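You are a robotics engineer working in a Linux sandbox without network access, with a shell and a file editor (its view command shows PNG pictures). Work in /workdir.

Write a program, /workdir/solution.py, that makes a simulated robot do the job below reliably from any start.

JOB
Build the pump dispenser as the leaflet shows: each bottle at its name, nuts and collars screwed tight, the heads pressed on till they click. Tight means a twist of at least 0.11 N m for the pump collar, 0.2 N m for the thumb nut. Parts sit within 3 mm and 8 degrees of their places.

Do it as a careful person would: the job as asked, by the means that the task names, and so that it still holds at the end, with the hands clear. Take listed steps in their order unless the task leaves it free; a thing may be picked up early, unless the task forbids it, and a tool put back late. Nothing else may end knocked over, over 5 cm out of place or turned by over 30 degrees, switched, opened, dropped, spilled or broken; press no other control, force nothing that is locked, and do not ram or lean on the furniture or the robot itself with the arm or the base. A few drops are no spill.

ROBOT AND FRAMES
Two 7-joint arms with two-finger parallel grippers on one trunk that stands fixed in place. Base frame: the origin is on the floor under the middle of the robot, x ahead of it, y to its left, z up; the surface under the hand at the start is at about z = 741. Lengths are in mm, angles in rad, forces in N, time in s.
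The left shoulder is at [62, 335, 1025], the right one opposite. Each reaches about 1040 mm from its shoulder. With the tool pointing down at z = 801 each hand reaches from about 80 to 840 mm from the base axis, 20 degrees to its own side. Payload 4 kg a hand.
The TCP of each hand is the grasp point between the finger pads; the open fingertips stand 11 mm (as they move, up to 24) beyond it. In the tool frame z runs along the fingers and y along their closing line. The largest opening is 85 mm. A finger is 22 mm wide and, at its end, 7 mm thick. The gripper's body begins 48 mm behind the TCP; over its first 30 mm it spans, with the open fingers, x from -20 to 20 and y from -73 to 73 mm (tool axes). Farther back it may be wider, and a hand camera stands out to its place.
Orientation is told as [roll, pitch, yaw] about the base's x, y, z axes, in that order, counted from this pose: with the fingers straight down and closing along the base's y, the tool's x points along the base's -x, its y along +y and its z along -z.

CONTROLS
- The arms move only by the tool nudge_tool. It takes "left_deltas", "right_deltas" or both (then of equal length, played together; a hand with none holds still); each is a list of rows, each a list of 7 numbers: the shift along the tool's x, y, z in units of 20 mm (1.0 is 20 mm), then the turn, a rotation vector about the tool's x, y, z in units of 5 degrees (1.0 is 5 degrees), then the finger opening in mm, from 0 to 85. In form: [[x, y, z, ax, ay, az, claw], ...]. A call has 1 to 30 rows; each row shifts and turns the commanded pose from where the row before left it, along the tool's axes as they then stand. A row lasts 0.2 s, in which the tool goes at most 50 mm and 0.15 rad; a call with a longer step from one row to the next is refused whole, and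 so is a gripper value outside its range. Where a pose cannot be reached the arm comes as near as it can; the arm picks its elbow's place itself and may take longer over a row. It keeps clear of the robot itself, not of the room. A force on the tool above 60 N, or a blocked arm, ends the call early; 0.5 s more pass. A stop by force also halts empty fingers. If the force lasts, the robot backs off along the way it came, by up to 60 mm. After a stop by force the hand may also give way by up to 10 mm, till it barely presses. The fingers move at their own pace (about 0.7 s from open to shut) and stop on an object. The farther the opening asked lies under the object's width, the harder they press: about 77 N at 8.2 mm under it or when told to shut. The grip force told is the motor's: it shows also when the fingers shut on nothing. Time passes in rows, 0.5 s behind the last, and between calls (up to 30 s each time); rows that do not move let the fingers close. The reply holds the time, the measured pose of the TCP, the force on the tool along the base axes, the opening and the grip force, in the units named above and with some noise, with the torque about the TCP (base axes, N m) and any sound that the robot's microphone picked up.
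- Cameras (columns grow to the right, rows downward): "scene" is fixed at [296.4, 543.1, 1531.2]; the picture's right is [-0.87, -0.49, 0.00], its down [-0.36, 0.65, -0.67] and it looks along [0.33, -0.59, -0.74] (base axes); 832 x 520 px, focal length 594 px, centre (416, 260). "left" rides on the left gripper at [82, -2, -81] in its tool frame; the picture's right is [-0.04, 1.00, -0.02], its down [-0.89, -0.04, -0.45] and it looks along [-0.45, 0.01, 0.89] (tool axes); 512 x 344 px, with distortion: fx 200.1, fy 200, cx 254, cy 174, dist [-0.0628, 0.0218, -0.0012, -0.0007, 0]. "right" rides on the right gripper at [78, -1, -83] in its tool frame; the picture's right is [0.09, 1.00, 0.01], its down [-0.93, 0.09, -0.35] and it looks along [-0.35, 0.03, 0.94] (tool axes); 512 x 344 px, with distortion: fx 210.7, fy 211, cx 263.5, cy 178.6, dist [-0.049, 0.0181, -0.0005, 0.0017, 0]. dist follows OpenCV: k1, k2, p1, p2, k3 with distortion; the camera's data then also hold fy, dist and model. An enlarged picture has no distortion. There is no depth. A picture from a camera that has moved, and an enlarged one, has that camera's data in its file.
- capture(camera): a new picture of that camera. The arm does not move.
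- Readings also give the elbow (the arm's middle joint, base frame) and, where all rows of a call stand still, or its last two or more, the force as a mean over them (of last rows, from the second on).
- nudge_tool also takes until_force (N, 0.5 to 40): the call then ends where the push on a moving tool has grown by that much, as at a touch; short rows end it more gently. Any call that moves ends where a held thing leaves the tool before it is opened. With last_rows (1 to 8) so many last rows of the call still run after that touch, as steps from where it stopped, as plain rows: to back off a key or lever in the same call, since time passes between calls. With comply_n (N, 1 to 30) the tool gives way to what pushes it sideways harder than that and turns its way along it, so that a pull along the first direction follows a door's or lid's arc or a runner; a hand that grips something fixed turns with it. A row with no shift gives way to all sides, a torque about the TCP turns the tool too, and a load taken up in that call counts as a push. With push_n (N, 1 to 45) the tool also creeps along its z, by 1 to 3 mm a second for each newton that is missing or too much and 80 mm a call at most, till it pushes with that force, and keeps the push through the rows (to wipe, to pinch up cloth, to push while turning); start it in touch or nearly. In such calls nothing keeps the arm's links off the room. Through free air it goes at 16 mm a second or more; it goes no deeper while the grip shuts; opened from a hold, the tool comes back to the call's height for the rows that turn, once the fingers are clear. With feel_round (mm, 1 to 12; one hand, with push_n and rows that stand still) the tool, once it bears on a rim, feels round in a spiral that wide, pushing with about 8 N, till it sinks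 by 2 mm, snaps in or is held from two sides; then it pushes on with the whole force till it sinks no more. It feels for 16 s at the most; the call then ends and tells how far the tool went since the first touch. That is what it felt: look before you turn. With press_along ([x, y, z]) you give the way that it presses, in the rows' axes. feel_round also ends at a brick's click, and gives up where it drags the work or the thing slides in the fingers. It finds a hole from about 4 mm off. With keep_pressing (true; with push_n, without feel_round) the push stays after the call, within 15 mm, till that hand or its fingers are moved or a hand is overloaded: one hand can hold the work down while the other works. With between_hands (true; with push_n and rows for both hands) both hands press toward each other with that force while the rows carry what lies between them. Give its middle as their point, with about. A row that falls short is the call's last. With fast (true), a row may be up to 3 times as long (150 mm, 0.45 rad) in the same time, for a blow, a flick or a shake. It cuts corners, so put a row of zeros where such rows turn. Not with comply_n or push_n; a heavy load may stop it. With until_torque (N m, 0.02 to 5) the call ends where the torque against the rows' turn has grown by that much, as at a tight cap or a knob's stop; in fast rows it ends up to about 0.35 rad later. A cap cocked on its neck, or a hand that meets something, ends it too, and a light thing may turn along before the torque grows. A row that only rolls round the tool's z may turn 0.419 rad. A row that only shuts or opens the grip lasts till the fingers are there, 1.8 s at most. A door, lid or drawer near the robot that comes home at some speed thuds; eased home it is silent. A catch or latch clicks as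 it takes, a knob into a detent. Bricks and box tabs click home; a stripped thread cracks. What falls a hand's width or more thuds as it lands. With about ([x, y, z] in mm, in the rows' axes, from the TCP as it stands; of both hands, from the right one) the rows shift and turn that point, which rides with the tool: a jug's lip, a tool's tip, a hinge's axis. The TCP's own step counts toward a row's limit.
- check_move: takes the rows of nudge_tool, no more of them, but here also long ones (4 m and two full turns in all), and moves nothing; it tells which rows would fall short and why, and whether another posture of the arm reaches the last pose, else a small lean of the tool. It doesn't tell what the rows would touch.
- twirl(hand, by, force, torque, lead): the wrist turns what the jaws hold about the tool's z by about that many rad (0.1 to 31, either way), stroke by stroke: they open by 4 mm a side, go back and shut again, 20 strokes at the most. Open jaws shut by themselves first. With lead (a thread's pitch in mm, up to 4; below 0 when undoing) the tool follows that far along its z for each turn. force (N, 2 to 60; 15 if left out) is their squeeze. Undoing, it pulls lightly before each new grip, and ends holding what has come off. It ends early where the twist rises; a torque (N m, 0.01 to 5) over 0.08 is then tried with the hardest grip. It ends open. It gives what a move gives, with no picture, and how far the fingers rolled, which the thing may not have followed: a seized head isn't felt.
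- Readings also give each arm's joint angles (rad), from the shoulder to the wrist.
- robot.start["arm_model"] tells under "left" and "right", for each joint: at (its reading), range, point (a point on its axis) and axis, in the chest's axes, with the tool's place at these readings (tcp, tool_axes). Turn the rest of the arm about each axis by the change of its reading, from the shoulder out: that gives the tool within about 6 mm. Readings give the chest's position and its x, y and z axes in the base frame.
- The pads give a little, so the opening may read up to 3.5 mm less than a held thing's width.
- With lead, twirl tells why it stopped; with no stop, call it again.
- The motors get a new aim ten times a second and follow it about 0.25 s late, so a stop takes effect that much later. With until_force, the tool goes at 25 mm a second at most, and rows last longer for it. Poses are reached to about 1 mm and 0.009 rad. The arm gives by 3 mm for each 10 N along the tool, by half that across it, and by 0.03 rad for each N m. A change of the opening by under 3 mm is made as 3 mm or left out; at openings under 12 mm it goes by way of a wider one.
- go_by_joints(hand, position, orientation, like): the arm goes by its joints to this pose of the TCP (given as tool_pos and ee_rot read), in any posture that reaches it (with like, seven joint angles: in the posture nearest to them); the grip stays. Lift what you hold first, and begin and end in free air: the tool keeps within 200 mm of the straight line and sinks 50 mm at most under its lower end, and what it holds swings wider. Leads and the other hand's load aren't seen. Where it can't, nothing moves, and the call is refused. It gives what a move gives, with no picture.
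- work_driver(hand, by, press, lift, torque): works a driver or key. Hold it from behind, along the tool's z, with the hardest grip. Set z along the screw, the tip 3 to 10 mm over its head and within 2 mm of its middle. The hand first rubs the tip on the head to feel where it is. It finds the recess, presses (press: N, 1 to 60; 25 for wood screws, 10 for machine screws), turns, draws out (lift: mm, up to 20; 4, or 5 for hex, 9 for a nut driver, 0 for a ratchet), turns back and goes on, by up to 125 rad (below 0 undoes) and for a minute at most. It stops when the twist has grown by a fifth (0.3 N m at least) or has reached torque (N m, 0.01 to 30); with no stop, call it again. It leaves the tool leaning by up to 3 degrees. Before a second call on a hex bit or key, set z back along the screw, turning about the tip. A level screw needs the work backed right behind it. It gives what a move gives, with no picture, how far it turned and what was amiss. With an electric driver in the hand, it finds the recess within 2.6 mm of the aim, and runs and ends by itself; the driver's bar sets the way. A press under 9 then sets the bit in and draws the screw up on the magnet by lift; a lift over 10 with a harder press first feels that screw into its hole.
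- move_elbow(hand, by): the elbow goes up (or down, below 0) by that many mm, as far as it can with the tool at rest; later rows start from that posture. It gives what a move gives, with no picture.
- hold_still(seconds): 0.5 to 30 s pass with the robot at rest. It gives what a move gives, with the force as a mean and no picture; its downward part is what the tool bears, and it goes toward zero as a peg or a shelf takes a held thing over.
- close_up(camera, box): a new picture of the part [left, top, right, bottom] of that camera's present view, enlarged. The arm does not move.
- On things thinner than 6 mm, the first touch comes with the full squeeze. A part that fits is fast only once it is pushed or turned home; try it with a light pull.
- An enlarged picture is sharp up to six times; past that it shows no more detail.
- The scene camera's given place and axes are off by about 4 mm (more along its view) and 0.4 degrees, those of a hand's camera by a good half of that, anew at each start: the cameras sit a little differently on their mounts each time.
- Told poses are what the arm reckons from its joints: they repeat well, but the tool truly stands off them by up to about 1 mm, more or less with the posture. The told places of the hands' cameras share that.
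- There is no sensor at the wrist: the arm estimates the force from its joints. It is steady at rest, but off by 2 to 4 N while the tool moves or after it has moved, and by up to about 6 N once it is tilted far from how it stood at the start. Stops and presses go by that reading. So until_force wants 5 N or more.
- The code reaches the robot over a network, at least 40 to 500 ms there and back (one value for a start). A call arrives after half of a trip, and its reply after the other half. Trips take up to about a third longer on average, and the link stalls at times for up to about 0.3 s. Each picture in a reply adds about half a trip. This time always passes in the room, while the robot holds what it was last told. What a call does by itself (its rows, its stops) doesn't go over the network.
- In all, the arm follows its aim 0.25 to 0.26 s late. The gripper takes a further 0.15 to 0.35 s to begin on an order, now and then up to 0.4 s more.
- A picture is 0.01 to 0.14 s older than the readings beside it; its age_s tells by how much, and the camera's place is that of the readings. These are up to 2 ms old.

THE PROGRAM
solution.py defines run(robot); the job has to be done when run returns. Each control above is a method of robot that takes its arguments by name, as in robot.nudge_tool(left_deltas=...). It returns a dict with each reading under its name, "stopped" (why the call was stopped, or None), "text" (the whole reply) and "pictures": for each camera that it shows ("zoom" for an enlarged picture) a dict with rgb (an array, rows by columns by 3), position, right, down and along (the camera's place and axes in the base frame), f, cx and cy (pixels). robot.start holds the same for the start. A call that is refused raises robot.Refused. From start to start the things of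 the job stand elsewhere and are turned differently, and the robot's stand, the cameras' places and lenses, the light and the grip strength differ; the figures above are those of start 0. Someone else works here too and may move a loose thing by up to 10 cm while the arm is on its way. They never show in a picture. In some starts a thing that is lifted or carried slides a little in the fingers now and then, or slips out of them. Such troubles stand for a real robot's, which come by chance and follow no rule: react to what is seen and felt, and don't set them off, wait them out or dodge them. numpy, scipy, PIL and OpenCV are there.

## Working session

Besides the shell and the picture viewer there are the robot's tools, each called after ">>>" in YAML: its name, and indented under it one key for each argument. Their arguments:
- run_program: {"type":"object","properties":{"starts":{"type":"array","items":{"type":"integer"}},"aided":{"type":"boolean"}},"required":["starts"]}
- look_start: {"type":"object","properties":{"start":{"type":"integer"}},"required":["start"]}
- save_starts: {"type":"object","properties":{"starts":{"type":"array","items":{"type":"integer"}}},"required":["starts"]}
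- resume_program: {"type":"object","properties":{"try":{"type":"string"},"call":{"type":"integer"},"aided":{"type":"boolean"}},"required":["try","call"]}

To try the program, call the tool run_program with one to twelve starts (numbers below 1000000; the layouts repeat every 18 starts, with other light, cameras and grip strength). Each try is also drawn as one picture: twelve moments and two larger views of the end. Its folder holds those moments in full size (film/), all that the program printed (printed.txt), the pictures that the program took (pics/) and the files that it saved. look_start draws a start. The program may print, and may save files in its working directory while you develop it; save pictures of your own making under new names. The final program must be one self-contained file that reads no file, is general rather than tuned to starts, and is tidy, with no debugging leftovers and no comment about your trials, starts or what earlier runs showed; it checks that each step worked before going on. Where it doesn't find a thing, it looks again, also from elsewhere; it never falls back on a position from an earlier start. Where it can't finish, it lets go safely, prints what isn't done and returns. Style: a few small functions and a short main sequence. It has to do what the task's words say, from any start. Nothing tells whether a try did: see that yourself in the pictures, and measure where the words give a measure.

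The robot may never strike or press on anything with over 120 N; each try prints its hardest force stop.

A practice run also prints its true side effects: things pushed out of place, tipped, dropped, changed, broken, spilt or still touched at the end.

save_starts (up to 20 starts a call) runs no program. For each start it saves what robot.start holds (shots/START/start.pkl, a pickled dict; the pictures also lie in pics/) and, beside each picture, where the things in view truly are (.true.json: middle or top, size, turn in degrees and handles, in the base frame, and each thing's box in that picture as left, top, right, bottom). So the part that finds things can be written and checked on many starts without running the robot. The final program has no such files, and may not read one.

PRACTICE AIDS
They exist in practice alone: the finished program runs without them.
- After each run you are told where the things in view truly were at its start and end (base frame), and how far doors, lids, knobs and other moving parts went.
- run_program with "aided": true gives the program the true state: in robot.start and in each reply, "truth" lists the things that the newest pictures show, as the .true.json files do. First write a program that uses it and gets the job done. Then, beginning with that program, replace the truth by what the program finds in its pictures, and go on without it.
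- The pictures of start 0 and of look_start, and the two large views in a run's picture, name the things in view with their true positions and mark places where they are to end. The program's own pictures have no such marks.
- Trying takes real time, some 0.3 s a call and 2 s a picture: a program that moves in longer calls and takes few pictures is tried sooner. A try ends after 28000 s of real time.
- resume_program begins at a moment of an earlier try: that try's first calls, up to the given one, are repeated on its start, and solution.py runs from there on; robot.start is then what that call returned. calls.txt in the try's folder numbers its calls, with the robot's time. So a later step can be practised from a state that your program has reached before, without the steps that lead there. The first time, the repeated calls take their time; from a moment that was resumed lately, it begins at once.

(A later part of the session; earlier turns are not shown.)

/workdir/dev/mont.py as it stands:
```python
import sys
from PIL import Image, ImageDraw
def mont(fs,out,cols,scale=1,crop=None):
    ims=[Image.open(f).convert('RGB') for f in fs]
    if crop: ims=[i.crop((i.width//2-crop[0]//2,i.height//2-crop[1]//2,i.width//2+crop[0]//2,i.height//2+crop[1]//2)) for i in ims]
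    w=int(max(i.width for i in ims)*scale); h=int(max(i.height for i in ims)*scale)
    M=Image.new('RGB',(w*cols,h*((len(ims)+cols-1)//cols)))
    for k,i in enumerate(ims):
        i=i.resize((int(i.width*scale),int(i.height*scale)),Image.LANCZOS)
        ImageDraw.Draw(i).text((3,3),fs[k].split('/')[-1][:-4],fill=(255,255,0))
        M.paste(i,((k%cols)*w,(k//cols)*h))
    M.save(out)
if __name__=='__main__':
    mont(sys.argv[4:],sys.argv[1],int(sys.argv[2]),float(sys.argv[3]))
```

```bash
cd /workdir && sed -n '108,400p' src/g_plan.py; cat dev/build.sh
```

```text
def plan_for(bench, name, goals):
    """How to take a thing to one of the goals or, if no grip allows that, to a better rest on the table first."""
    thing, others = bench.things[name], bench.others(name)
    plan = (thing.stands or thing.kind == "pump") and direct_plan(bench, thing, goals, others)
    if plan:
        return plan, True
    spot, rests = free_spot(bench, others), sorted(PARTS[thing.kind].rests + NEARLY_UPRIGHT.get(thing.kind, ()))
    for rest, spread in itertools.product(rests, (1, 3)):
        handy = np.pi * (rest[0] > 45) if rest[0] else heading(goals[0][:, 0])
        stops = [at_rest(thing, rest, spot, handy + 0.5 * step).pose for step in range(-spread, spread + 1)]
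        plan = direct_plan(bench, thing, stops, others)
        if plan:
            return plan, False
    return None, False


def raking(bench, name):
    """The arm, its pose with shut fingertips on a thing, and the way along which to drag that into the open."""
    thing, others = bench.things[name], bench.others(name)
    pieces = [thing.point([outline(solid, 3.0)[0] + (0, 0, z) for z in (0, solid.high - solid.low)]).reshape(-1, 3)
              for solid in SHAPES[thing.kind].solids]
    poses = [hand_pose((*piece.mean(0)[:2], piece[:, 2].max()), yaw, tilt) @ frame((9 * np.sign(tilt), 0, -fingertip(0)))
             for piece in pieces for yaw in np.radians(ANY) for tilt in np.arange(-3, 4) * 0.25]
    holds = [(arm, pose, arm.strain(pose) - 3 * -pose[2, 2] + length(pose[:2, 3] - thing.middle[:2]) / 50)
             for arm in bench.arms for pose in poses if np.isfinite(arm.strain(raised(pose, 30)))]
    holds = [(arm, pose, cost + crowding(bench, pose, 0, others)) for arm, pose, cost in holds]
    ways = [apply(upright((0, 0, 0), yaw), (far, 0, 0)) for yaw in np.radians(ANY) for far in (50, 100)]
    large = [other for other in others if other.kind not in ("nut", "collar", "head")]
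    gaps = np.array([[min(other.gap(thing.surface + way * t, 60) for other in large) for t in np.linspace(0, 1, 8)]
                     for way in ways])
    tolls = [way[0] / 40 - gap[-1] / 20 + max(min(gap[0], 0) - gap.min(), 0) for way, gap in zip(ways, gaps)]

    def blocked(option):
        arm, pose, way = option
        poses = np.array(glide(pose, shifted(pose, way), 12))
        free = np.isfinite(arm.strain(poses)).all() and bench.gaps(poses, hand_points(0), others).min() > 1
        return 0 if free else np.inf

    best = cheapest([(arm, pose, way) for arm, pose, _ in holds for way in ways],
                    [cost + toll for _, _, cost in holds for toll in tolls], blocked)
    if best is None:
        raise Trouble(f"no hand can get at the {name}")
    return best


def carried_points(arm):
    points = hand_points(round(min(max(arm.width, arm.claw), 85)))
    return np.vstack([points, arm.load.surface]) if arm.load else points


def route(bench, arm, goal):
    """A short way to the goal on which the hand and its load keep well clear of everything."""
    points, others, winding = carried_points(arm), bench.others(), arm.winding(goal)
    ends = np.array([arm.pose, goal])
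    end_gaps = bench.gaps(ends, points, others, 12)

    def corner(pose, rise, back):
        return arm.within_reach(shifted(pose, (-back, 0, ends[:, 2, 3].max() + rise - pose[2, 3])))

    def way(corners, step):
        legs = zip([arm.pose] + corners, corners + [goal], [0, winding, 0] if corners else [winding])
        return [pose for start, end, turns in legs for pose in glide(start, end, step, turns) + [end]]

    def risk(corners):
        poses = np.array(way(corners, 12))
        wanted = np.minimum((end_gaps + 0.15 * length(poses[:, None, :3, 3] - ends[:, :3, 3])).min(1) - 1, 22)
        gaps = bench.gaps(poses, points, others, 12)
        return (np.maximum(wanted - gaps, 0) ** 2).sum() / 200 if gaps.min() > min(3, end_gaps.min() - 1) else np.inf

    options = [[]] + [[corner(arm.pose, rise, first), corner(goal, rise, second)]
                      for rise in (0, 25, 50, 85, 120, 160, 210) for first in (0, 90) for second in (0, 90)]
    lengths = [length(np.diff([pose[:3, 3] for pose in [arm.pose, *corners, goal]], axis=0)).sum() for corners in options]
    corners = cheapest(options, np.divide(lengths, 300), risk)
    if corners is None:
        raise Trouble("there is no clear way for the hand")
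    return way(corners, 35)


def go_home(bench, arm):
    arm.play(route(bench, arm, arm.home))
    if arm.contorted:
        arm.unfold()


def go(bench, arm, goal, wait=0):
    """Takes a hand to a pose. The other one gets out of the way first, unless it steadies the stand."""
    for other in bench.arms:
        if other is not arm and "hand" not in bench.things and length((other.pose - other.home)[:3, 3]) > 20:
            go_home(bench, other)
    if arm.contorted:
        go_home(bench, arm)
    arm.play(route(bench, arm, goal), wait)
    arm.check_at(goal, 15)


def stepped_back(pose, by=32):
    """The pose, shifted on its level so that the camera sees what was under the fingers."""
    return shifted(pose, -by * unit(pose[:3, 0] * (1, 1, 0)))


def lookout(bench, arm, pose, rise):
    """A clear pose at least `rise` above the given one, from which the camera looks past the fingers at that."""
    poses = [arm.within_reach(stepped_back(raised(pose, rise + more))) for more in range(0, 160, 10)]
    return poses[np.minimum(bench.gaps(poses, carried_points(arm), bench.others()), 10).argmax()]


def turning_poses(thing):
    """The poses of an upright hand that can turn a fitted part."""
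    grips, shallow = all_grips(thing.kind, thing.scale)
    return thing.pose @ grips[(shallow == 2) & (grips[:, 2, 2] < -0.999)]


def pressing_pose(bench, name):
    """An arm and its pose with the shut fingertips just over a fitted part, as upright as the reach allows."""
    over = bench.things[name].face + (0, 0, 8)
    for tilt in np.arange(0, 0.3, 0.03):
        poses = [hand_pose(over, yaw, tilt) @ frame((0, 0, -fingertip(0))) for yaw in np.radians(ANY)]
        if any(np.isfinite(arm.strain(np.array(poses))).any() for arm in bench.arms):
            break
    return easiest(bench, list(itertools.product(bench.arms, poses)), 0, bench.others(name))


def steadying_pose(bench, arm, work):
    """Shut fingertips on the stand's corner on the arm's side, leaning away from a hand that turns above `work`."""
    corner, tip = bench.things["stand"].point((-124 * arm.sign, -27, 14)), fingertip(0)
    poses = [hand_pose(corner, yaw, tilt) @ frame(turn=(0, 0, spin))
             for yaw in np.radians(ANY) for tilt in (0.6, 0.75, 0.9, 1.05) for spin in np.radians(ANY[::2])]
    poses = np.array([shifted(pose, corner - tips[tips[:, 2] < tips[:, 2].min() + 1].mean(0)) for pose in poses
                      for tips in [apply(pose, list(itertools.product((-11, 11), (-7, 7), [tip])))]])
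    wrists = arm.sign * (poses[:, 1, 3] - WRIST * poses[:, 1, 2] - work.at[1])
    room = Thing("twirl", upright(work.at), 1.0).gap(np.array([apply(pose, hand_points(0)[::4]) for pose in poses]), 70)

    def tightness(pose):
        gap = bench.gaps([raised(pose, 12) @ frame((0, 0, -back)) for back in (0, 30, 60)], hand_points(0),
                         bench.others(), 14).min()
        gap = min(gap, bench.gaps([pose], hand_points(0), bench.others("stand"))[0])
        return (max(11 - gap, 0) / 4) ** 2 if gap > 2 else np.inf

    pose = cheapest(poses, arm.strain(poses) + ((70 - room) / 20) ** 2 + np.maximum(250 - wrists, 0) / 80, tightness)
    if pose is None:
        raise Trouble("there is no room to steady the stand")
    return pose


def overreach(bench, poses):
    """For poses of the stand, by how much its threads lie beyond an upright hand's reach. Each arm has its end."""
    wrists = [(x * bench.scale, 0, z * bench.scale + WRIST)
              for places, z in ((POSTS, 175), (POCKETS, 192)) for x in places]
    left, right = (length(np.array([apply(pose, wrists) for pose in poses]) - arm.shoulder) for arm in bench.arms)
    return np.c_[left[:, (0, 2)], right[:, (1, 4)], np.minimum(left, right)].max(1) - REACH


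def better_stand_pose(bench):
    """The least move that brings the stand within reach without pushing other things."""
    stand, loose = bench.things["stand"], bench.others("stand", "leaflet", *bench.seats)
    moves = np.array(list(itertools.product(range(-160, 1, 4), range(-48, 49, 8), range(-24, 25, 3))))
    poses = [upright(stand.at + (x, y, 0), stand.yaw + np.radians(yaw)) for x, y, yaw in moves]
    costs = length(moves * (1, 1, 1.5)) / 10 + np.where(overreach(bench, poses) > -10, np.inf, 0)
    points = np.vstack([thing.surface for thing in loose] + [(0, 0, 0)])

    def pushing(pose):
        return max(12 - min(stand.posed(step).gap(points) for step in glide(stand.pose, pose, 15)), 0) / 3

    pose = cheapest(poses, costs, pushing)
    if pose is None:
        raise Trouble("the stand is too far away")
    return pose


#!/bin/bash
# build.sh final | dev [extra python line]
cd /workdir; cat src/*.py > solution.py
if [ "$1" != final ]; then cat dev/hooks.py >> solution.py; shift; for l in "$@"; do if [ -f "$l" ]; then cat "$l"; else echo "$l"; fi >> solution.py; done; fi
python3 -c "import ast;ast.parse(open('solution.py').read())" && wc -l solution.py
```

```bash
cd /workdir && dev/build.sh final && cp solution.py /tmp/final_056.py && python3 -m pyflakes solution.py 2>&1 | head; grep -n -E "truth|open\(['\"]|pickle|LOG|_D\b" solution.py | head; tail -12 solution.py
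```

```text
1794 solution.py
python3.13: No module named pyflakes
    for arm in bench.arms:
        go_home(bench, arm)


def run(robot):
    bench = Bench(robot)
    to_do = list(STEPS)
    if persist(bench, take_stock) and persist(bench, draw_stand_near):
        while to_do and persist(bench, fit_part, *to_do[0]):
            to_do.pop(0)
    persist(bench, park)
    print("Not done: " + ", ".join(name for name, _, _ in to_do) if to_do else "The dispenser is built.")
```

>>> run_program:
  starts: [1024,1025,1026,1027,1028,1029,1030,1031,1032,1033,1034,1035]

```text
start 1024: the program ran to its end; ended at 3189 s after 879 calls; force stops 0; side effects: none; picture: runs/056_start1024/film.png
truly, at the start (base frame, mm): dispenser stand middle [715.0, -82.0, 807.0], turned -110.0 degrees; shampoo refill bottle middle [769.0, 311.0, 803.0], turned -85.0 degrees; dip tube pump middle [751.0, -307.0, 818.0], turned 88.0 degrees; conditioner refill bottle middle [796.0, 179.0, 803.0], turned -116.0 degrees; dip tube pump middle [737.0, -356.0, 818.0], turned 69.0 degrees; body wash refill bottle middle [760.0, 113.0, 803.0], turned -98.0 degrees; dip tube pump middle [723.0, -404.0, 818.0], turned 118.0 degrees; locking bar middle [617.0, 194.0, 756.0], turned 106.0 degrees; pump collar middle [571.0, -191.0, 751.0], turned -100.0 degrees; pump head middle [719.0, 236.0, 748.0], turned -115.0 degrees; pump collar middle [675.0, -301.0, 751.0], turned -88.0 degrees; pump head middle [453.0, -235.0, 748.0], turned -90.0 degrees; pump collar middle [647.0, -397.0, 751.0], turned -105.0 degrees; pump head middle [476.0, -372.0, 748.0], turned -103.0 degrees; thumb nut middle [696.0, 164.0, 747.0], turned -104.0 degrees; thumb nut middle [505.0, -195.0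, 747.0], turned -90.0 degrees
truly, at the end (base frame, mm): dispenser stand middle [639.0, -107.0, 807.0], turned -86.0 degrees; shampoo refill bottle middle [635.0, -44.0, 817.0], turned -86.0 degrees; dip tube pump middle [635.0, -43.0, 843.0], turned 111.0 degrees; conditioner refill bottle middle [640.0, -108.0, 817.0], turned -86.0 degrees; dip tube pump middle [717.0, -347.0, 861.0], turned 19.0 degrees; body wash refill bottle middle [643.0, -170.0, 817.0], turned -86.0 degrees; dip tube pump middle [722.0, -403.0, 818.0], turned 121.0 degrees; locking bar middle [640.0, -108.0, 858.0], turned 94.0 degrees; pump collar middle [491.0, 1.0, 751.0], turned -100.0 degrees; pump head middle [719.0, 236.0, 748.0], turned -115.0 degrees; pump collar middle [675.0, -301.0, 751.0], turned -88.0 degrees; pump head middle [453.0, -235.0, 748.0], turned -90.0 degrees; pump collar middle [647.0, -397.0, 751.0], turned -105.0 degrees; pump head middle [476.0, -372.0, 748.0], turned -103.0 degrees; thumb nut middle [630.0, 14.0, 870.0], turned -117.0 degrees; thumb nut middle [648.0, -228.0, 870.0], turned -103.0 degrees
Trouble: the pump 2 does not go into its place
Trouble: not to be seen: pump 2
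Trouble: not to be seen: pump 2
Trouble: not to be seen: pump 2
Trouble: not to be seen: pump 2
Trouble: not to be seen: pump 2
Trouble: not to be seen: pump 2
Trouble: not to be seen: pump 2
Trouble: not to be seen: pump 2
Trouble: not to be seen: pump 2
Not done: pump 2, pump 3, collar 1, collar 2, collar 3, head 1, head 2, head 3

start 1025: the program ran to its end; ended at 3357 s after 997 calls; force stops 0; side effects: none; picture: runs/056_start1025/film.png
truly, at the start (base frame, mm): dispenser stand middle [690.0, 100.0, 809.0], turned -69.0 degrees; shampoo refill bottle middle [714.0, 287.0, 805.0], turned -62.0 degrees; dip tube pump middle [868.0, -95.0, 818.0], turned 118.0 degrees; conditioner refill bottle middle [699.0, 370.0, 805.0], turned 90.0 degrees; dip tube pump middle [867.0, -140.0, 818.0], turned -118.0 degrees; body wash refill bottle middle [589.0, 476.0, 805.0], turned 65.0 degrees; dip tube pump middle [866.0, -185.0, 818.0], turned 137.0 degrees; locking bar middle [510.0, 179.0, 765.0], turned -71.0 degrees; pump collar middle [523.0, 329.0, 759.0], turned -74.0 degrees; pump head middle [640.0, -152.0, 756.0], turned -61.0 degrees; pump collar middle [584.0, -86.0, 759.0], turned -84.0 degrees; pump head middle [628.0, 341.0, 756.0], turned -53.0 degrees; pump collar middle [704.0, -160.0, 759.0], turned -72.0 degrees; pump head middle [715.0, -96.0, 756.0], turned 115.0 degrees; thumb nut middle [578.0, -267.0, 755.0], turned -67.0 degrees; thumb nut middle [543.0, -23.0, 755.0], turned -116.0 degrees
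truly, at the end (base frame, mm): dispenser stand middle [643.0, 78.0, 809.0], turned -89.0 degrees; shampoo refill bottle middle [643.0, 134.0, 818.0], turned -90.0 degrees; dip tube pump middle [642.0, 134.0, 841.0], turned 142.0 degrees; conditioner refill bottle middle [644.0, 78.0, 818.0], turned 90.0 degrees; dip tube pump middle [643.0, 79.0, 841.0], turned -10.0 degrees; body wash refill bottle middle [644.0, 22.0, 818.0], turned 91.0 degrees; dip tube pump middle [644.0, 23.0, 841.0], turned -169.0 degrees; locking bar middle [644.0, 78.0, 854.0], turned -90.0 degrees; pump collar middle [643.0, 134.0, 869.0], turned 137.0 degrees; pump head middle [632.0, 23.0, 899.0], turned -91.0 degrees; pump collar middle [644.0, 78.0, 869.0], turned 128.0 degrees; pump head middle [631.0, 134.0, 900.0], turned -89.0 degrees; pump collar middle [644.0, 22.0, 869.0], turned -165.0 degrees; pump head middle [632.0, 79.0, 900.0], turned -89.0 degrees; thumb nut middle [644.0, -30.0, 865.0], turned -66.0 degrees; thumb nut middle [642.0, 186.0, 865.0], turned -116.0 degrees
Trouble: the pump 2 does not go into its place
Trouble: the pump 2 lay where no hand could take it
Trouble: the pump 2 lay where no hand could take it
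Trouble: the pump 2 lay where no hand could take it
Trouble: the pump 2 lay where no hand could take it
The dispenser is built.

start 1026: the program ran to its end; ended at 1968 s after 714 calls; force stops 0; side effects: none; picture: runs/056_start1026/film.png
truly, at the start (base frame, mm): dispenser stand middle [711.0, -32.0, 808.0], turned -106.0 degrees; shampoo refill bottle middle [660.0, 350.0, 803.0], turned -121.0 degrees; dip tube pump middle [787.0, -313.0, 818.0], turned -95.0 degrees; conditioner refill bottle middle [782.0, 160.0, 803.0], turned -114.0 degrees; dip tube pump middle [769.0, -359.0, 818.0], turned -54.0 degrees; body wash refill bottle middle [714.0, 253.0, 803.0], turned -79.0 degrees; dip tube pump middle [751.0, -405.0, 818.0], turned 135.0 degrees; locking bar middle [566.0, 177.0, 756.0], turned 87.0 degrees; pump collar middle [713.0, 161.0, 752.0], turned -94.0 degrees; pump head middle [665.0, -248.0, 749.0], turned -147.0 degrees; pump collar middle [494.0, -212.0, 752.0], turned -114.0 degrees; pump head middle [586.0, -272.0, 749.0], turned -64.0 degrees; pump collar middle [666.0, -389.0, 752.0], turned -101.0 degrees; pump head middle [633.0, 207.0, 749.0], turned 74.0 degrees; thumb nut middle [769.0, -239.0, 748.0], turned -106.0 degrees; thumb nut middle [515.0, -122.0, 748.0], turned -97.0 degrees
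truly, at the end (base frame, mm): dispenser stand middle [676.0, -32.0, 808.0], turned -92.0 degrees; shampoo refill bottle middle [678.0, 30.0, 818.0], turned -92.0 degrees; conditioner refill bottle middle [675.0, -33.0, 818.0], turned -92.0 degrees; dip tube pump middle [675.0, -33.0, 843.0], turned -16.0 degrees; body wash refill bottle middle [675.0, -94.0, 818.0], turned -92.0 degrees; locking bar middle [675.0, -32.0, 858.0], turned 88.0 degrees; pump collar middle [678.0, 30.0, 874.0], turned -77.0 degrees; pump head middle [662.0, -33.0, 908.0], turned -91.0 degrees; pump collar middle [675.0, -33.0, 874.0], turned -112.0 degrees; pump head middle [662.0, -93.0, 908.0], turned -92.0 degrees; pump collar middle [675.0, -94.0, 874.0], turned -98.0 degrees; pump head middle [665.0, 31.0, 908.0], turned -92.0 degrees; thumb nut middle [673.0, -152.0, 870.0], turned 151.0 degrees; thumb nut middle [679.0, 88.0, 870.0], turned 167.0 degrees; bar rest middle [549.0, 190.0, 747.0], turned -100.0 degrees
Trouble: the bottle 1 does not go into its place
The dispenser is built.

start 1027: the program ran to its end; ended at 1699 s after 608 calls; force stops 0; side effects: none; picture: runs/056_start1027/film.png
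truly, at the start (base frame, mm): dispenser stand middle [718.0, -43.0, 805.0], turned -66.0 degrees; shampoo refill bottle middle [825.0, 160.0, 800.0], turned -111.0 degrees; dip tube pump middle [781.0, -298.0, 814.0], turned -130.0 degrees; conditioner refill bottle middle [645.0, 352.0, 800.0], turned -95.0 degrees; dip tube pump middle [769.0, -341.0, 814.0], turned -50.0 degrees; body wash refill bottle middle [748.0, 266.0, 800.0], turned -84.0 degrees; dip tube pump middle [756.0, -384.0, 814.0], turned 11.0 degrees; locking bar middle [545.0, 163.0, 757.0], turned -151.0 degrees; pump collar middle [685.0, -232.0, 755.0], turned -75.0 degrees; pump head middle [474.0, -209.0, 752.0], turned -126.0 degrees; pump collar middle [629.0, -305.0, 755.0], turned -91.0 degrees; pump head middle [711.0, 175.0, 752.0], turned -108.0 degrees; pump collar middle [612.0, -198.0, 755.0], turned -100.0 degrees; pump head middle [562.0, -424.0, 752.0], turned -63.0 degrees; thumb nut middle [665.0, -396.0, 751.0], turned -45.0 degrees; thumb nut middle [685.0, 140.0, 751.0], turned -87.0 degrees
truly, at the end (base frame, mm): dispenser stand middle [694.0, -61.0, 805.0], turned -78.0 degrees; shampoo refill bottle middle [682.0, -7.0, 813.0], turned -78.0 degrees; conditioner refill bottle middle [693.0, -61.0, 813.0], turned -78.0 degrees; dip tube pump middle [693.0, -62.0, 836.0], turned -18.0 degrees; body wash refill bottle middle [706.0, -116.0, 813.0], turned -78.0 degrees; locking bar middle [694.0, -62.0, 850.0], turned -77.0 degrees; pump collar middle [693.0, -61.0, 864.0], turned 37.0 degrees; pump head middle [682.0, -65.0, 894.0], turned -73.0 degrees; pump collar middle [706.0, -116.0, 864.0], turned 52.0 degrees; pump head middle [670.0, -10.0, 894.0],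 turned -77.0 degrees; pump collar middle [682.0, -7.0, 864.0], turned 42.0 degrees; pump head middle [694.0, -118.0, 894.0], turned -77.0 degrees; thumb nut middle [717.0, -166.0, 860.0], turned -175.0 degrees; thumb nut middle [671.0, 44.0, 860.0], turned 50.0 degrees
The dispenser is built.

start 1028: the program ran to its end; ended at 1818 s after 625 calls; force stops 0; side effects: none; picture: runs/056_start1028/film.png
truly, at the start (base frame, mm): dispenser stand middle [691.0, -90.0, 808.0], turned -105.0 degrees; shampoo refill bottle middle [750.0, 105.0, 803.0], turned -88.0 degrees; dip tube pump middle [700.0, -338.0, 818.0], turned 133.0 degrees; conditioner refill bottle middle [755.0, 307.0, 803.0], turned -93.0 degrees; dip tube pump middle [713.0, -388.0, 818.0], turned -58.0 degrees; body wash refill bottle middle [769.0, 174.0, 803.0], turned -84.0 degrees; dip tube pump middle [726.0, -438.0, 818.0], turned 37.0 degrees; locking bar middle [571.0, 134.0, 750.0], turned -141.0 degrees; pump collar middle [554.0, -208.0, 750.0], turned -127.0 degrees; pump head middle [563.0, -274.0, 747.0], turned -115.0 degrees; pump collar middle [619.0, -337.0, 750.0], turned -95.0 degrees; pump head middle [458.0, -363.0, 747.0], turned -122.0 degrees; pump collar middle [643.0, -477.0, 750.0], turned -78.0 degrees; pump head middle [685.0, 93.0, 747.0], turned -54.0 degrees; thumb nut middle [539.0, -336.0, 746.0], turned -102.0 degrees; thumb nut middle [719.0, 166.0, 746.0], turned -74.0 degrees
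truly, at the end (base frame, mm): dispenser stand middle [666.0, -77.0, 808.0], turned -83.0 degrees; shampoo refill bottle middle [658.0, -14.0, 818.0], turned -83.0 degrees; dip tube pump middle [658.0, -15.0, 844.0], turned 159.0 degrees; conditioner refill bottle middle [667.0, -78.0, 818.0], turned -83.0 degrees; dip tube pump middle [667.0, -78.0, 844.0], turned -32.0 degrees; body wash refill bottle middle [675.0, -141.0, 818.0], turned -83.0 degrees; locking bar middle [667.0, -78.0, 860.0], turned -83.0 degrees; pump collar middle [658.0, -14.0, 876.0], turned -69.0 degrees; pump head middle [654.0, -79.0, 911.0], turned -83.0 degrees; pump collar middle [667.0, -78.0, 876.0], turned 7.0 degrees; pump head middle [663.0, -143.0, 911.0], turned -85.0 degrees; pump collar middle [675.0, -141.0, 876.0], turned 26.0 degrees; pump head middle [645.0, -17.0, 911.0], turned -80.0 degrees; thumb nut middle [682.0, -200.0, 871.0], turned 152.0 degrees; thumb nut middle [650.0, 46.0, 871.0], turned 152.0 degrees; pump rack middle [713.0, -388.0, 797.0], turned -76.0 degrees
Trouble: the collar 1 is not where it was
The dispenser is built.

start 1029: the program ran to its end; ended at 1749 s after 621 calls; force stops 0; side effects: none; picture: runs/056_start1029/film.png
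truly, at the start (base frame, mm): dispenser stand middle [720.0, -83.0, 804.0], turned -100.0 degrees; shampoo refill bottle middle [648.0, 239.0, 799.0], turned -68.0 degrees; dip tube pump middle [765.0, -317.0, 815.0], turned 87.0 degrees; conditioner refill bottle middle [741.0, 176.0, 799.0], turned 75.0 degrees; dip tube pump middle [766.0, -368.0, 815.0], turned 14.0 degrees; body wash refill bottle middle [816.0, 129.0, 799.0], turned 91.0 degrees; dip tube pump middle [767.0, -419.0, 815.0], turned -177.0 degrees; locking bar middle [532.0, 168.0, 751.0], turned -90.0 degrees; pump collar middle [680.0, 124.0, 747.0], turned -61.0 degrees; pump head middle [519.0, -368.0, 744.0], turned -100.0 degrees; pump collar middle [680.0, -276.0, 747.0], turned -107.0 degrees; pump head middle [519.0, -314.0, 744.0], turned -73.0 degrees; pump collar middle [675.0, -407.0, 747.0], turned -95.0 degrees; pump head middle [642.0, 37.0, 744.0], turned 88.0 degrees; thumb nut middle [486.0, -114.0, 743.0], turned -84.0 degrees; thumb nut middle [581.0, -202.0, 743.0], turned -87.0 degrees
truly, at the end (base frame, mm): dispenser stand middle [680.0, -58.0, 804.0], turned -80.0 degrees; shampoo refill bottle middle [668.0, 5.0, 814.0], turned -80.0 degrees; dip tube pump middle [668.0, 5.0, 840.0], turned 130.0 degrees; conditioner refill bottle middle [680.0, -57.0, 814.0], turned 100.0 degrees; dip tube pump middle [680.0, -57.0, 840.0], turned 49.0 degrees; body wash refill bottle middle [692.0, -121.0, 814.0], turned 100.0 degrees; dip tube pump middle [693.0, -121.0, 840.0], turned -153.0 degrees; locking bar middle [680.0, -58.0, 856.0], turned -79.0 degrees; pump collar middle [668.0, 5.0, 872.0], turned 144.0 degrees; pump head middle [680.0, -124.0, 906.0], turned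 -80.0 degrees; pump collar middle [680.0, -57.0, 872.0], turned 83.0 degrees; pump head middle [668.0, -59.0, 906.0], turned -79.0 degrees; pump collar middle [692.0, -121.0, 872.0], turned 140.0 degrees; pump head middle [655.0, 2.0, 906.0], turned -79.0 degrees; thumb nut middle [658.0, 63.0, 867.0], turned -148.0 degrees; thumb nut middle [702.0, -179.0, 867.0], turned -157.0 degrees
The dispenser is built.

start 1030: the program ran to its end; ended at 1629 s after 601 calls; force stops 0; side effects: none; picture: runs/056_start1030/film.png
truly, at the start (base frame, mm): dispenser stand middle [697.0, -41.0, 814.0], turned -85.0 degrees; shampoo refill bottle middle [686.0, 323.0, 809.0], turned 118.0 degrees; dip tube pump middle [751.0, -325.0, 825.0], turned -35.0 degrees; conditioner refill bottle middle [767.0, 141.0, 809.0], turned 90.0 degrees; dip tube pump middle [760.0, -375.0, 825.0], turned 76.0 degrees; body wash refill bottle middle [750.0, 220.0, 809.0], turned -89.0 degrees; dip tube pump middle [769.0, -425.0, 825.0], turned 157.0 degrees; locking bar middle [473.0, 74.0, 763.0], turned -137.0 degrees; pump collar middle [598.0, 81.0, 757.0], turned -127.0 degrees; pump head middle [603.0, -242.0, 754.0], turned -91.0 degrees; pump collar middle [623.0, -341.0, 757.0], turned -102.0 degrees; pump head middle [484.0, -204.0, 754.0], turned -113.0 degrees; pump collar middle [618.0, -419.0, 757.0], turned -131.0 degrees; pump head middle [505.0, -382.0, 754.0], turned -94.0 degrees; thumb nut middle [581.0, -157.0, 753.0], turned -98.0 degrees; thumb nut middle [715.0, 144.0, 753.0], turned -128.0 degrees
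truly, at the end (base frame, mm): dispenser stand middle [678.0, -35.0, 814.0], turned -94.0 degrees; shampoo refill bottle middle [683.0, 28.0, 824.0], turned 85.0 degrees; conditioner refill bottle middle [678.0, -35.0, 824.0], turned 86.0 degrees; dip tube pump middle [678.0, -34.0, 850.0], turned 99.0 degrees; body wash refill bottle middle [673.0, -98.0, 824.0], turned -94.0 degrees; locking bar middle [678.0, -36.0, 866.0], turned -94.0 degrees; pump collar middle [683.0, 28.0, 882.0], turned -3.0 degrees; pump head middle [665.0, -34.0, 916.0], turned -93.0 degrees; pump collar middle [678.0, -35.0, 882.0], turned 21.0 degrees; pump head middle [670.0, 28.0, 916.0], turned -94.0 degrees; pump collar middle [673.0, -98.0, 882.0], turned -21.0 degrees; pump head middle [660.0, -97.0, 916.0], turned -92.0 degrees; thumb nut middle [670.0, -158.0, 877.0], turned 170.0 degrees; thumb nut middle [687.0, 88.0, 877.0], turned 125.0 degrees; pump rack middle [760.0, -375.0, 804.0], turned -80.0 degrees
The dispenser is built.

start 1031: the program ran to its end; ended at 1788 s after 642 calls; force stops 0; side effects: none; picture: runs/056_start1031/film.png
truly, at the start (base frame, mm): dispenser stand middle [696.0, -121.0, 797.0], turned -106.0 degrees; shampoo refill bottle middle [808.0, 138.0, 793.0], turned 110.0 degrees; dip tube pump middle [764.0, -330.0, 807.0], turned 112.0 degrees; conditioner refill bottle middle [899.0, 200.0, 793.0], turned -146.0 degrees; dip tube pump middle [746.0, -375.0, 807.0], turned -159.0 degrees; body wash refill bottle middle [837.0, 42.0, 793.0], turned 79.0 degrees; dip tube pump middle [729.0, -421.0, 807.0], turned 154.0 degrees; locking bar middle [543.0, 102.0, 748.0], turned -95.0 degrees; pump collar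 middle [658.0, -298.0, 743.0], turned -99.0 degrees; pump head middle [519.0, -222.0, 740.0], turned -66.0 degrees; pump collar middle [519.0, -398.0, 743.0], turned -81.0 degrees; pump head middle [564.0, -276.0, 740.0], turned -93.0 degrees; pump collar middle [678.0, 124.0, 743.0], turned -112.0 degrees; pump head middle [631.0, -441.0, 740.0], turned 53.0 degrees; thumb nut middle [655.0, -393.0, 739.0], turned -88.0 degrees; thumb nut middle [685.0, 248.0, 739.0], turned -94.0 degrees
truly, at the end (base frame, mm): dispenser stand middle [646.0, -94.0, 797.0], turned -85.0 degrees; shampoo refill bottle middle [641.0, -33.0, 807.0], turned 95.0 degrees; dip tube pump middle [642.0, -33.0, 832.0], turned -179.0 degrees; conditioner refill bottle middle [645.0, -93.0, 807.0], turned -85.0 degrees; dip tube pump middle [645.0, -93.0, 832.0], turned -121.0 degrees; body wash refill bottle middle [652.0, -154.0, 807.0], turned 95.0 degrees; dip tube pump middle [651.0, -153.0, 832.0], turned -177.0 degrees; locking bar middle [646.0, -94.0, 847.0], turned -85.0 degrees; pump collar middle [645.0, -93.0, 863.0], turned 56.0 degrees; pump head middle [629.0, -34.0, 895.0], turned -86.0 degrees; pump collar middle [652.0, -154.0, 863.0], turned 132.0 degrees; pump head middle [632.0, -94.0, 896.0], turned -87.0 degrees; pump collar middle [641.0, -33.0, 863.0], turned 55.0 degrees; pump head middle [638.0, -155.0, 895.0], turned -81.0 degrees; thumb nut middle [656.0, -211.0, 858.0], turned -110.0 degrees; thumb nut middle [636.0, 23.0, 858.0], turned 154.0 degrees
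The dispenser is built.

start 1032: the program ran to its end; ended at 1602 s after 604 calls; force stops 0; side effects: none; picture: runs/056_start1032/film.png
truly, at the start (base frame, mm): dispenser stand middle [722.0, -103.0, 801.0], turned -110.0 degrees; shampoo refill bottle middle [749.0, 102.0, 796.0], turned -75.0 degrees; dip tube pump middle [790.0, -297.0, 812.0], turned 160.0 degrees; conditioner refill bottle middle [786.0, 256.0, 796.0], turned 88.0 degrees; dip tube pump middle [773.0, -345.0, 812.0], turned 175.0 degrees; body wash refill bottle middle [862.0, 273.0, 796.0], turned 93.0 degrees; dip tube pump middle [757.0, -394.0, 812.0], turned 152.0 degrees; locking bar middle [607.0, 153.0, 748.0], turned 88.0 degrees; pump collar middle [691.0, 108.0, 743.0], turned -91.0 degrees; pump head middle [527.0, -233.0, 741.0], turned -98.0 degrees; pump collar middle [712.0, -293.0, 743.0], turned -113.0 degrees; pump head middle [586.0, -309.0, 741.0], turned -79.0 degrees; pump collar middle [647.0, -458.0, 743.0], turned -127.0 degrees; pump head middle [726.0, 271.0, 741.0], turned 51.0 degrees; thumb nut middle [572.0, -166.0, 740.0], turned -89.0 degrees; thumb nut middle [500.0, -408.0, 740.0], turned -108.0 degrees
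truly, at the end (base frame, mm): dispenser stand middle [675.0, -71.0, 801.0], turned -88.0 degrees; shampoo refill bottle middle [673.0, -7.0, 811.0], turned -88.0 degrees; conditioner refill bottle middle [676.0, -72.0, 811.0], turned 91.0 degrees; dip tube pump middle [676.0, -72.0, 838.0], turned -175.0 degrees; body wash refill bottle middle [677.0, -136.0, 811.0], turned 92.0 degrees; dip tube pump middle [677.0, -136.0, 838.0], turned -175.0 degrees; locking bar middle [675.0, -71.0, 854.0], turned 91.0 degrees; pump collar middle [673.0, -7.0, 870.0], turned 127.0 degrees; pump head middle [663.0, -71.0, 905.0], turned -91.0 degrees; pump collar middle [676.0, -72.0, 870.0], turned 76.0 degrees; pump head middle [664.0, -136.0, 905.0], turned -90.0 degrees; pump collar middle [677.0, -136.0, 870.0], turned 92.0 degrees; pump head middle [660.0, -7.0, 905.0], turned -87.0 degrees; thumb nut middle [672.0, 53.0, 865.0], turned -16.0 degrees; thumb nut middle [678.0, -196.0, 865.0], turned -50.0 degrees
The dispenser is built.

start 1033: the program ran to its end; ended at 2043 s after 782 calls; force stops 0; side effects: none; picture: runs/056_start1033/film.png
truly, at the start (base frame, mm): dispenser stand middle [698.0, -95.0, 797.0], turned -98.0 degrees; shampoo refill bottle middle [735.0, 98.0, 793.0], turned -101.0 degrees; dip tube pump middle [776.0, -328.0, 807.0], turned 115.0 degrees; conditioner refill bottle middle [809.0, 151.0, 793.0], turned 105.0 degrees; dip tube pump middle [761.0, -372.0, 807.0], turned 65.0 degrees; body wash refill bottle middle [688.0, 220.0, 793.0], turned 64.0 degrees; dip tube pump middle [746.0, -415.0, 807.0], turned -109.0 degrees; locking bar middle [546.0, 137.0, 748.0], turned 65.0 degrees; pump collar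 middle [605.0, -195.0, 745.0], turned -105.0 degrees; pump head middle [515.0, -237.0, 743.0], turned -99.0 degrees; pump collar middle [744.0, 155.0, 745.0], turned -102.0 degrees; pump head middle [648.0, -321.0, 743.0], turned 122.0 degrees; pump collar middle [567.0, -415.0, 745.0], turned -105.0 degrees; pump head middle [661.0, -414.0, 743.0], turned 78.0 degrees; thumb nut middle [648.0, 123.0, 742.0], turned -116.0 degrees; thumb nut middle [547.0, -353.0, 742.0], turned -121.0 degrees
truly, at the end (base frame, mm): dispenser stand middle [666.0, -80.0, 797.0], turned -80.0 degrees; shampoo refill bottle middle [656.0, -23.0, 806.0], turned -81.0 degrees; dip tube pump middle [656.0, -23.0, 830.0], turned 111.0 degrees; conditioner refill bottle middle [666.0, -80.0, 806.0], turned 99.0 degrees; dip tube pump middle [667.0, -80.0, 830.0], turned 88.0 degrees; body wash refill bottle middle [677.0, -137.0, 806.0], turned 100.0 degrees; locking bar middle [666.0, -80.0, 844.0], turned 100.0 degrees; pump collar middle [666.0, -80.0, 859.0], turned 157.0 degrees; pump head middle [644.0, -25.0, 890.0], turned -79.0 degrees; pump collar middle [656.0, -23.0, 859.0], turned 143.0 degrees; pump head middle [655.0, -82.0, 890.0], turned -80.0 degrees; pump collar middle [677.0, -137.0, 859.0], turned -168.0 degrees; pump head middle [665.0, -140.0, 890.0], turned -79.0 degrees; thumb nut middle [646.0, 30.0, 855.0], turned -111.0 degrees; thumb nut middle [686.0, -190.0, 855.0], turned -118.0 degrees
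Trouble: the bottle 3 does not go into its place
Trouble: the head is no longer held
The dispenser is built.

start 1034: the program ran to its end; ended at 1791 s after 616 calls; force stops 0; side effects: none; picture: runs/056_start1034/film.png
truly, at the start (base frame, mm): dispenser stand middle [676.0, -45.0, 804.0], turned -105.0 degrees; shampoo refill bottle middle [759.0, 106.0, 800.0], turned -106.0 degrees; dip tube pump middle [794.0, -330.0, 814.0], turned -97.0 degrees; conditioner refill bottle middle [835.0, 270.0, 800.0], turned -110.0 degrees; dip tube pump middle [770.0, -370.0, 814.0], turned 104.0 degrees; body wash refill bottle middle [751.0, 207.0, 800.0], turned -132.0 degrees; dip tube pump middle [746.0, -409.0, 814.0], turned -39.0 degrees; locking bar middle [477.0, 94.0, 758.0], turned 129.0 degrees; pump collar middle [671.0, -256.0, 752.0], turned -76.0 degrees; pump head middle [621.0, 272.0, 749.0], turned -67.0 degrees; pump collar middle [613.0, -304.0, 752.0], turned -62.0 degrees; pump head middle [549.0, -345.0, 749.0], turned -76.0 degrees; pump collar middle [612.0, -395.0, 752.0], turned -86.0 degrees; pump head middle [416.0, -273.0, 749.0], turned -84.0 degrees; thumb nut middle [658.0, 144.0, 748.0], turned -88.0 degrees; thumb nut middle [503.0, -135.0, 748.0], turned -93.0 degrees
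truly, at the end (base frame, mm): dispenser stand middle [675.0, -45.0, 804.0], turned -105.0 degrees; shampoo refill bottle middle [689.0, 10.0, 813.0], turned -105.0 degrees; dip tube pump middle [689.0, 10.0, 837.0], turned -70.0 degrees; conditioner refill bottle middle [675.0, -46.0, 813.0], turned -105.0 degrees; dip tube pump middle [674.0, -46.0, 837.0], turned 129.0 degrees; body wash refill bottle middle [660.0, -101.0, 813.0], turned -105.0 degrees; dip tube pump middle [660.0, -102.0, 837.0], turned -15.0 degrees; locking bar middle [675.0, -45.0, 851.0], turned 75.0 degrees; pump collar middle [689.0, 10.0, 866.0], turned -143.0 degrees; pump head middle [677.0, 13.0, 897.0], turned -105.0 degrees; pump collar middle [675.0, -46.0, 866.0], turned -145.0 degrees; pump head middle [649.0, -98.0, 897.0], turned -108.0 degrees; pump collar middle [660.0, -101.0, 866.0], turned -168.0 degrees; pump head middle [663.0, -42.0, 898.0], turned -106.0 degrees; thumb nut middle [704.0, 63.0, 862.0], turned 120.0 degrees; thumb nut middle [646.0, -153.0, 862.0], turned 119.0 degrees
The dispenser is built.

start 1035: the program ran to its end; ended at 1904 s after 640 calls; force stops 0; side effects: none; picture: runs/056_start1035/film.png
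truly, at the start (base frame, mm): dispenser stand middle [677.0, -52.0, 815.0], turned -99.0 degrees; shampoo refill bottle middle [628.0, 172.0, 810.0], turned -101.0 degrees; dip tube pump middle [712.0, -325.0, 825.0], turned 94.0 degrees; conditioner refill bottle middle [677.0, 252.0, 810.0], turned -118.0 degrees; dip tube pump middle [718.0, -375.0, 825.0], turned 33.0 degrees; body wash refill bottle middle [753.0, 152.0, 810.0], turned -112.0 degrees; dip tube pump middle [724.0, -424.0, 825.0], turned 45.0 degrees; locking bar middle [522.0, 126.0, 763.0], turned -88.0 degrees; pump collar middle [779.0, 76.0, 759.0], turned -112.0 degrees; pump head middle [591.0, -245.0, 756.0], turned -110.0 degrees; pump collar middle [679.0, 160.0, 759.0], turned -80.0 degrees; pump head middle [486.0, -249.0, 756.0], turned -78.0 degrees; pump collar middle [605.0, -390.0, 759.0], turned -98.0 degrees; pump head middle [670.0, -240.0, 756.0], turned 109.0 degrees; thumb nut middle [749.0, -204.0, 755.0], turned -90.0 degrees; thumb nut middle [570.0, -202.0, 755.0], turned -79.0 degrees
truly, at the end (base frame, mm): dispenser stand middle [667.0, -35.0, 815.0], turned -91.0 degrees; shampoo refill bottle middle [669.0, 28.0, 824.0], turned -91.0 degrees; dip tube pump middle [669.0, 28.0, 849.0], turned 121.0 degrees; conditioner refill bottle middle [668.0, -34.0, 824.0], turned -91.0 degrees; dip tube pump middle [668.0, -33.0, 849.0], turned 61.0 degrees; body wash refill bottle middle [666.0, -96.0, 824.0], turned -91.0 degrees; dip tube pump middle [667.0, -96.0, 849.0], turned 76.0 degrees; locking bar middle [668.0, -34.0, 865.0], turned -91.0 degrees; pump collar middle [668.0, -34.0, 881.0], turned 112.0 degrees; pump head middle [654.0, -95.0, 914.0],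 turned -93.0 degrees; pump collar middle [669.0, 28.0, 881.0], turned 115.0 degrees; pump head middle [655.0, -33.0, 914.0], turned -89.0 degrees; pump collar middle [666.0, -96.0, 881.0], turned 155.0 degrees; pump head middle [657.0, 29.0, 914.0], turned -91.0 degrees; thumb nut middle [665.0, -154.0, 876.0], turned -146.0 degrees; thumb nut middle [670.0, 85.0, 876.0], turned -158.0 degrees
The dispenser is built.
```

```bash
cd /workdir; ls runs/056_start1024; head -c 1200 runs/056_start1024/calls.txt; echo; for s in 1024 1025 1026 1033; do echo == $s; grep -n -E "feel_round|push_n" runs/056_start$s/calls.txt | cut -c1-200 | head; done
```

```text
calls.txt
film
film.png
pics
printed.txt
solution.py
1 5.4 s nudge_tool
2 7.0 s go_by_joints
3 12.8 s nudge_tool
4 18.4 s nudge_tool
5 18.8 s capture
6 22.7 s nudge_tool
7 23.1 s capture
8 27.1 s nudge_tool
9 27.5 s capture
10 30.4 s nudge_tool
11 30.9 s capture
12 34.2 s nudge_tool
13 34.7 s capture
14 38.0 s nudge_tool
15 38.4 s capture
16 41.9 s nudge_tool
17 42.3 s capture
18 45.9 s nudge_tool
19 46.4 s capture
20 51.5 s nudge_tool
21 51.9 s capture
22 53.2 s nudge_tool
23 56.2 s go_by_joints
24 59.9 s nudge_tool
25 65.5 s nudge_tool
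26 65.8 s capture
27 69.9 s nudge_tool
28 70.2 s capture
29 74.2 s nudge_tool
30 74.7 s capture
31 77.5 s nudge_tool
32 77.9 s capture
33 81.2 s nudge_tool
34 81.6 s capture
35 84.9 s nudge_tool
36 85.3 s capture
37 89.0 s nudge_tool
38 89.5 s capture
39 93.0 s nudge_tool
40 93.4 s capture
41 98.6 s nudge_tool
42 99.0 s capture
43 134.3 s nudge_tool
44 134.7 s close_up
45 136.3 s nudge_tool
46 138.9 s nudge_tool
47 141.0 s nudge_tool
48 142.2 s nudge_tool
49 143.7 s nudge_tool
50 145.4 s nudge_tool
51 148.3 s nudge_tool
52 148.7 s close_up
53 150.5 s nudge_tool
54 154.3 s nudge_tool
55 156.2 s nudge_tool
56 157.8 s nudge_tool
57 162.3 s nudge_tool
58 168.2 s nudge_tool
59 168.8 s close_up
60 170.9 s 
== 1024
== 1025
== 1026
== 1033
```

```bash
cd /workdir && ls runs/056_start1024/pics/*.png | xargs -n1 basename | tr '\n' ' ' | sed 's/\.png//g; s/_zoom/z/g; s/_left/L/g; s/_right/R/g' | cut -c1-900; echo; cat runs/056_start1024/pics/$(ls runs/056_start1024/pics | grep zoom.json | sed -n 30p); echo; awk '$1>=255 && $1<=385 {printf "%s:%s:%s ", $1,$2,substr($4,1,2)}' runs/056_start1024/calls.txt; sed -n 1,200p dev/hooks.py | grep -n -i -E "resume|replay|tape" | head -20
```

```text
000L 000R 000_scene 008L 010L 013L 015L 018L 020L 023L 025L 028L 035R 037R 040R 042R 045R 047R 050R 052R 055R 058z 067z 076z 090z 093z 105z 106z 114z 116z 127z 129z 135z 138z 149z 150z 158z 161z 172z 173z 179z 182z 192z 193z 203z 204z 221z 255z 256z 260z 268z 269z 285z 324z 325z 328z 337z 338z 339z 347z 349z 360z 361z 362z 373z 374z 375z 387z 388z 389z 398z 407L 409L 411L 413L 415L 417L 419L 421L 423L 426R 428R 430R 432R 434R 437R 439R 441R 443R 445z 447z 451z 454z 457z 459z 463z 465z 468z 471z 473z 475z 479L 481L 483L 485L 487L 489L 491L 493L 495L 498R 500R 502R 504R 506R 508R 510R 513R 515R 517z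 519z 521z 523z 525z 527z 531z 533z 535z 537L 539L 541L 543L 545L 547L 549L 551L 553L 556R 558R 560R 563R 565R 567R 569R 571R 573R 575z 577z 579z 582z 584z 586z 589L 591L 593L 595L 597L 599L 601L 603L 605L 608R 610R 613R 615R 617R 619R 621R 623R 625R 627z 629z 632z 636z 638z 641z 643L 645L 647L 

{"position": [690.9, -222.3, 994.0], "right": [0.0285, -0.9966, 0.0777], "down": [-0.9159, 0.0052, 0.4013], "along": [-0.4003, -0.0826, -0.9126], "f": 537.8, "cx": 260.6, "cy": 24.9, "age_s": 0.043}
255:875.2:nu 256:932.6:tw 257:936.1:nu 258:937.6:nu 259:938.9:nu 260:940.3:nu 261:941.6:nu 262:942.9:nu 263:944.2:nu 264:945.6:nu 265:946.9:nu 266:948.3:nu 267:949.6:nu 268:950.9:nu 269:952.3:nu 270:953.6:nu 271:954.9:nu 272:956.3:nu 273:957.6:nu 274:958.9:nu 275:960.2:nu 276:961.7:nu 277:963.5:nu 278:966.0:nu 279:967.5:nu 280:968.8:nu 281:970.3:nu 282:972.2:nu 283:972.7:cl 284:973.5:cl 285:978.1:nu 286:981.0:nu 287:981.4:cl 288:983.0:nu 289:985.5:nu 290:987.2:nu 291:988.3:nu 292:989.8:nu 293:992.9:nu 294:997.8:nu 295:998.2:cl 296:998.8:cl 297:999.6:cl 298:1002.0:nu 299:1003.6:nu 300:1005.2:nu 301:1011.9:nu 302:1013.8:nu 303:1015.6:nu 304:1017.7:nu 305:1018.1:cl 306:1022.4:nu 307:1022.9:cl 308:1024.4:nu 309:1026.9:nu 310:1028.4:nu 311:1029.8:nu 312:1031.6:nu 313:1032.7:nu 314:1034.2:nu 315:1037.3:nu 316:1042.0:nu 317:1042.4:cl 318:1043.1:cl 319:1043.8:cl 320:1045.9:nu 321:1047.5:nu 322:1049.0:nu 323:1055.4:nu 324:1056.9:nu 325:1058.4:nu 326:1059.7:nu 327:1061.1:nu 328:1064.2:nu 329:1066.8:nu 330:1067.2:cl 331:1067.9:cl 332:1068.7:cl 333:1071.2:nu 334:1072.7:nu 335:1075.0:nu 336:1076.5:nu 337:1078.0:nu 338:1095.1:nu 339:1096.5:nu 340:1098.0:nu 341:1101.4:nu 342:1104.2:nu 343:1104.7:cl 344:1105.3:cl 345:1106.2:cl 346:1108.6:nu 347:1110.8:nu 348:1112.1:nu 349:1113.5:nu 350:1130.6:nu 351:1132.2:nu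 352:1135.3:nu 353:1138.9:nu 354:1139.4:cl 355:1141.1:nu 356:1142.6:nu 357:1144.4:nu 358:1146.0:nu 359:1147.6:nu 360:1151.0:nu 361:1156.6:nu 362:1157.0:ca 363:1161.0:nu 364:1161.5:ca 365:1165.4:nu 366:1165.8:ca 367:1168.8:nu 368:1169.3:ca 369:1172.6:nu 370:1173.0:ca 371:1176.3:nu 372:1176.7:ca 373:1180.2:nu 374:1180.7:ca 375:1184.2:nu 376:1184.6:ca 377:1189.8:nu 378:1190.2:ca 379:1194.3:nu 380:1199.8:nu 381:1200.2:ca 382:1204.1:nu 383:1204.5:ca 384:1208.4:nu 385:1208.8:ca 17:        if _D['troubles'] >= MAX_TROUBLES: raise EndOfTape('too many troubles')
18:class EndOfTape(BaseException): pass
19:def read_tape(path):
26:    def __init__(s, robot, tape=None, upto=0):
27:        s._r, s._tape, s._upto = robot, tape, upto
29:        s.start = tape[0][2] if tape else robot.start
30:        s._f = open('tape.pkl', 'wb') if robot else None
37:            if s._tape and _D['n'] <= s._upto:
38:                if _D['n'] >= len(s._tape): raise EndOfTape('end')
39:                nm, _, r = s._tape[_D['n']]
40:                if nm != name: raise EndOfTape('diverged at %d: %s vs %s' % (_D['n'], nm, name))
41:            elif s._r is None: raise EndOfTape('upto')
150:    tape = read_tape('/workdir/runs/%s/tape.pkl' % RESUME[0]) if RESUME else None
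151:    try: _run(Proxy(robot, tape, RESUME[1] if RESUME else 0))
152:    except EndOfTape as e: LOG('CUT', e); _print('cut:', e)
155:def replay(folder, upto=10 ** 9, log=None, draw=False):
157:    try: _run(Proxy(None, read_tape('/workdir/runs/%s/tape.pkl' % folder), upto))
158:    except EndOfTape as e: _print('tape:', e)
160:RESUME = None
```

```bash
cd /workdir/runs/056_start1024/pics && python3 ../../../dev/mont.py /tmp/a.png 4 0.75 328_zoom.png 337_zoom.png 338_zoom.png 339_zoom.png 349_zoom.png 360_zoom.png 361_zoom.png 362_zoom.png 347_zoom.png 373_zoom.png 374_zoom.png 375_zoom.png 398_zoom.png 387_zoom.png 388_zoom.png 389_zoom.png 430_right.png 432_right.png 434_right.png 437_right.png
```

```text
(no output)
```

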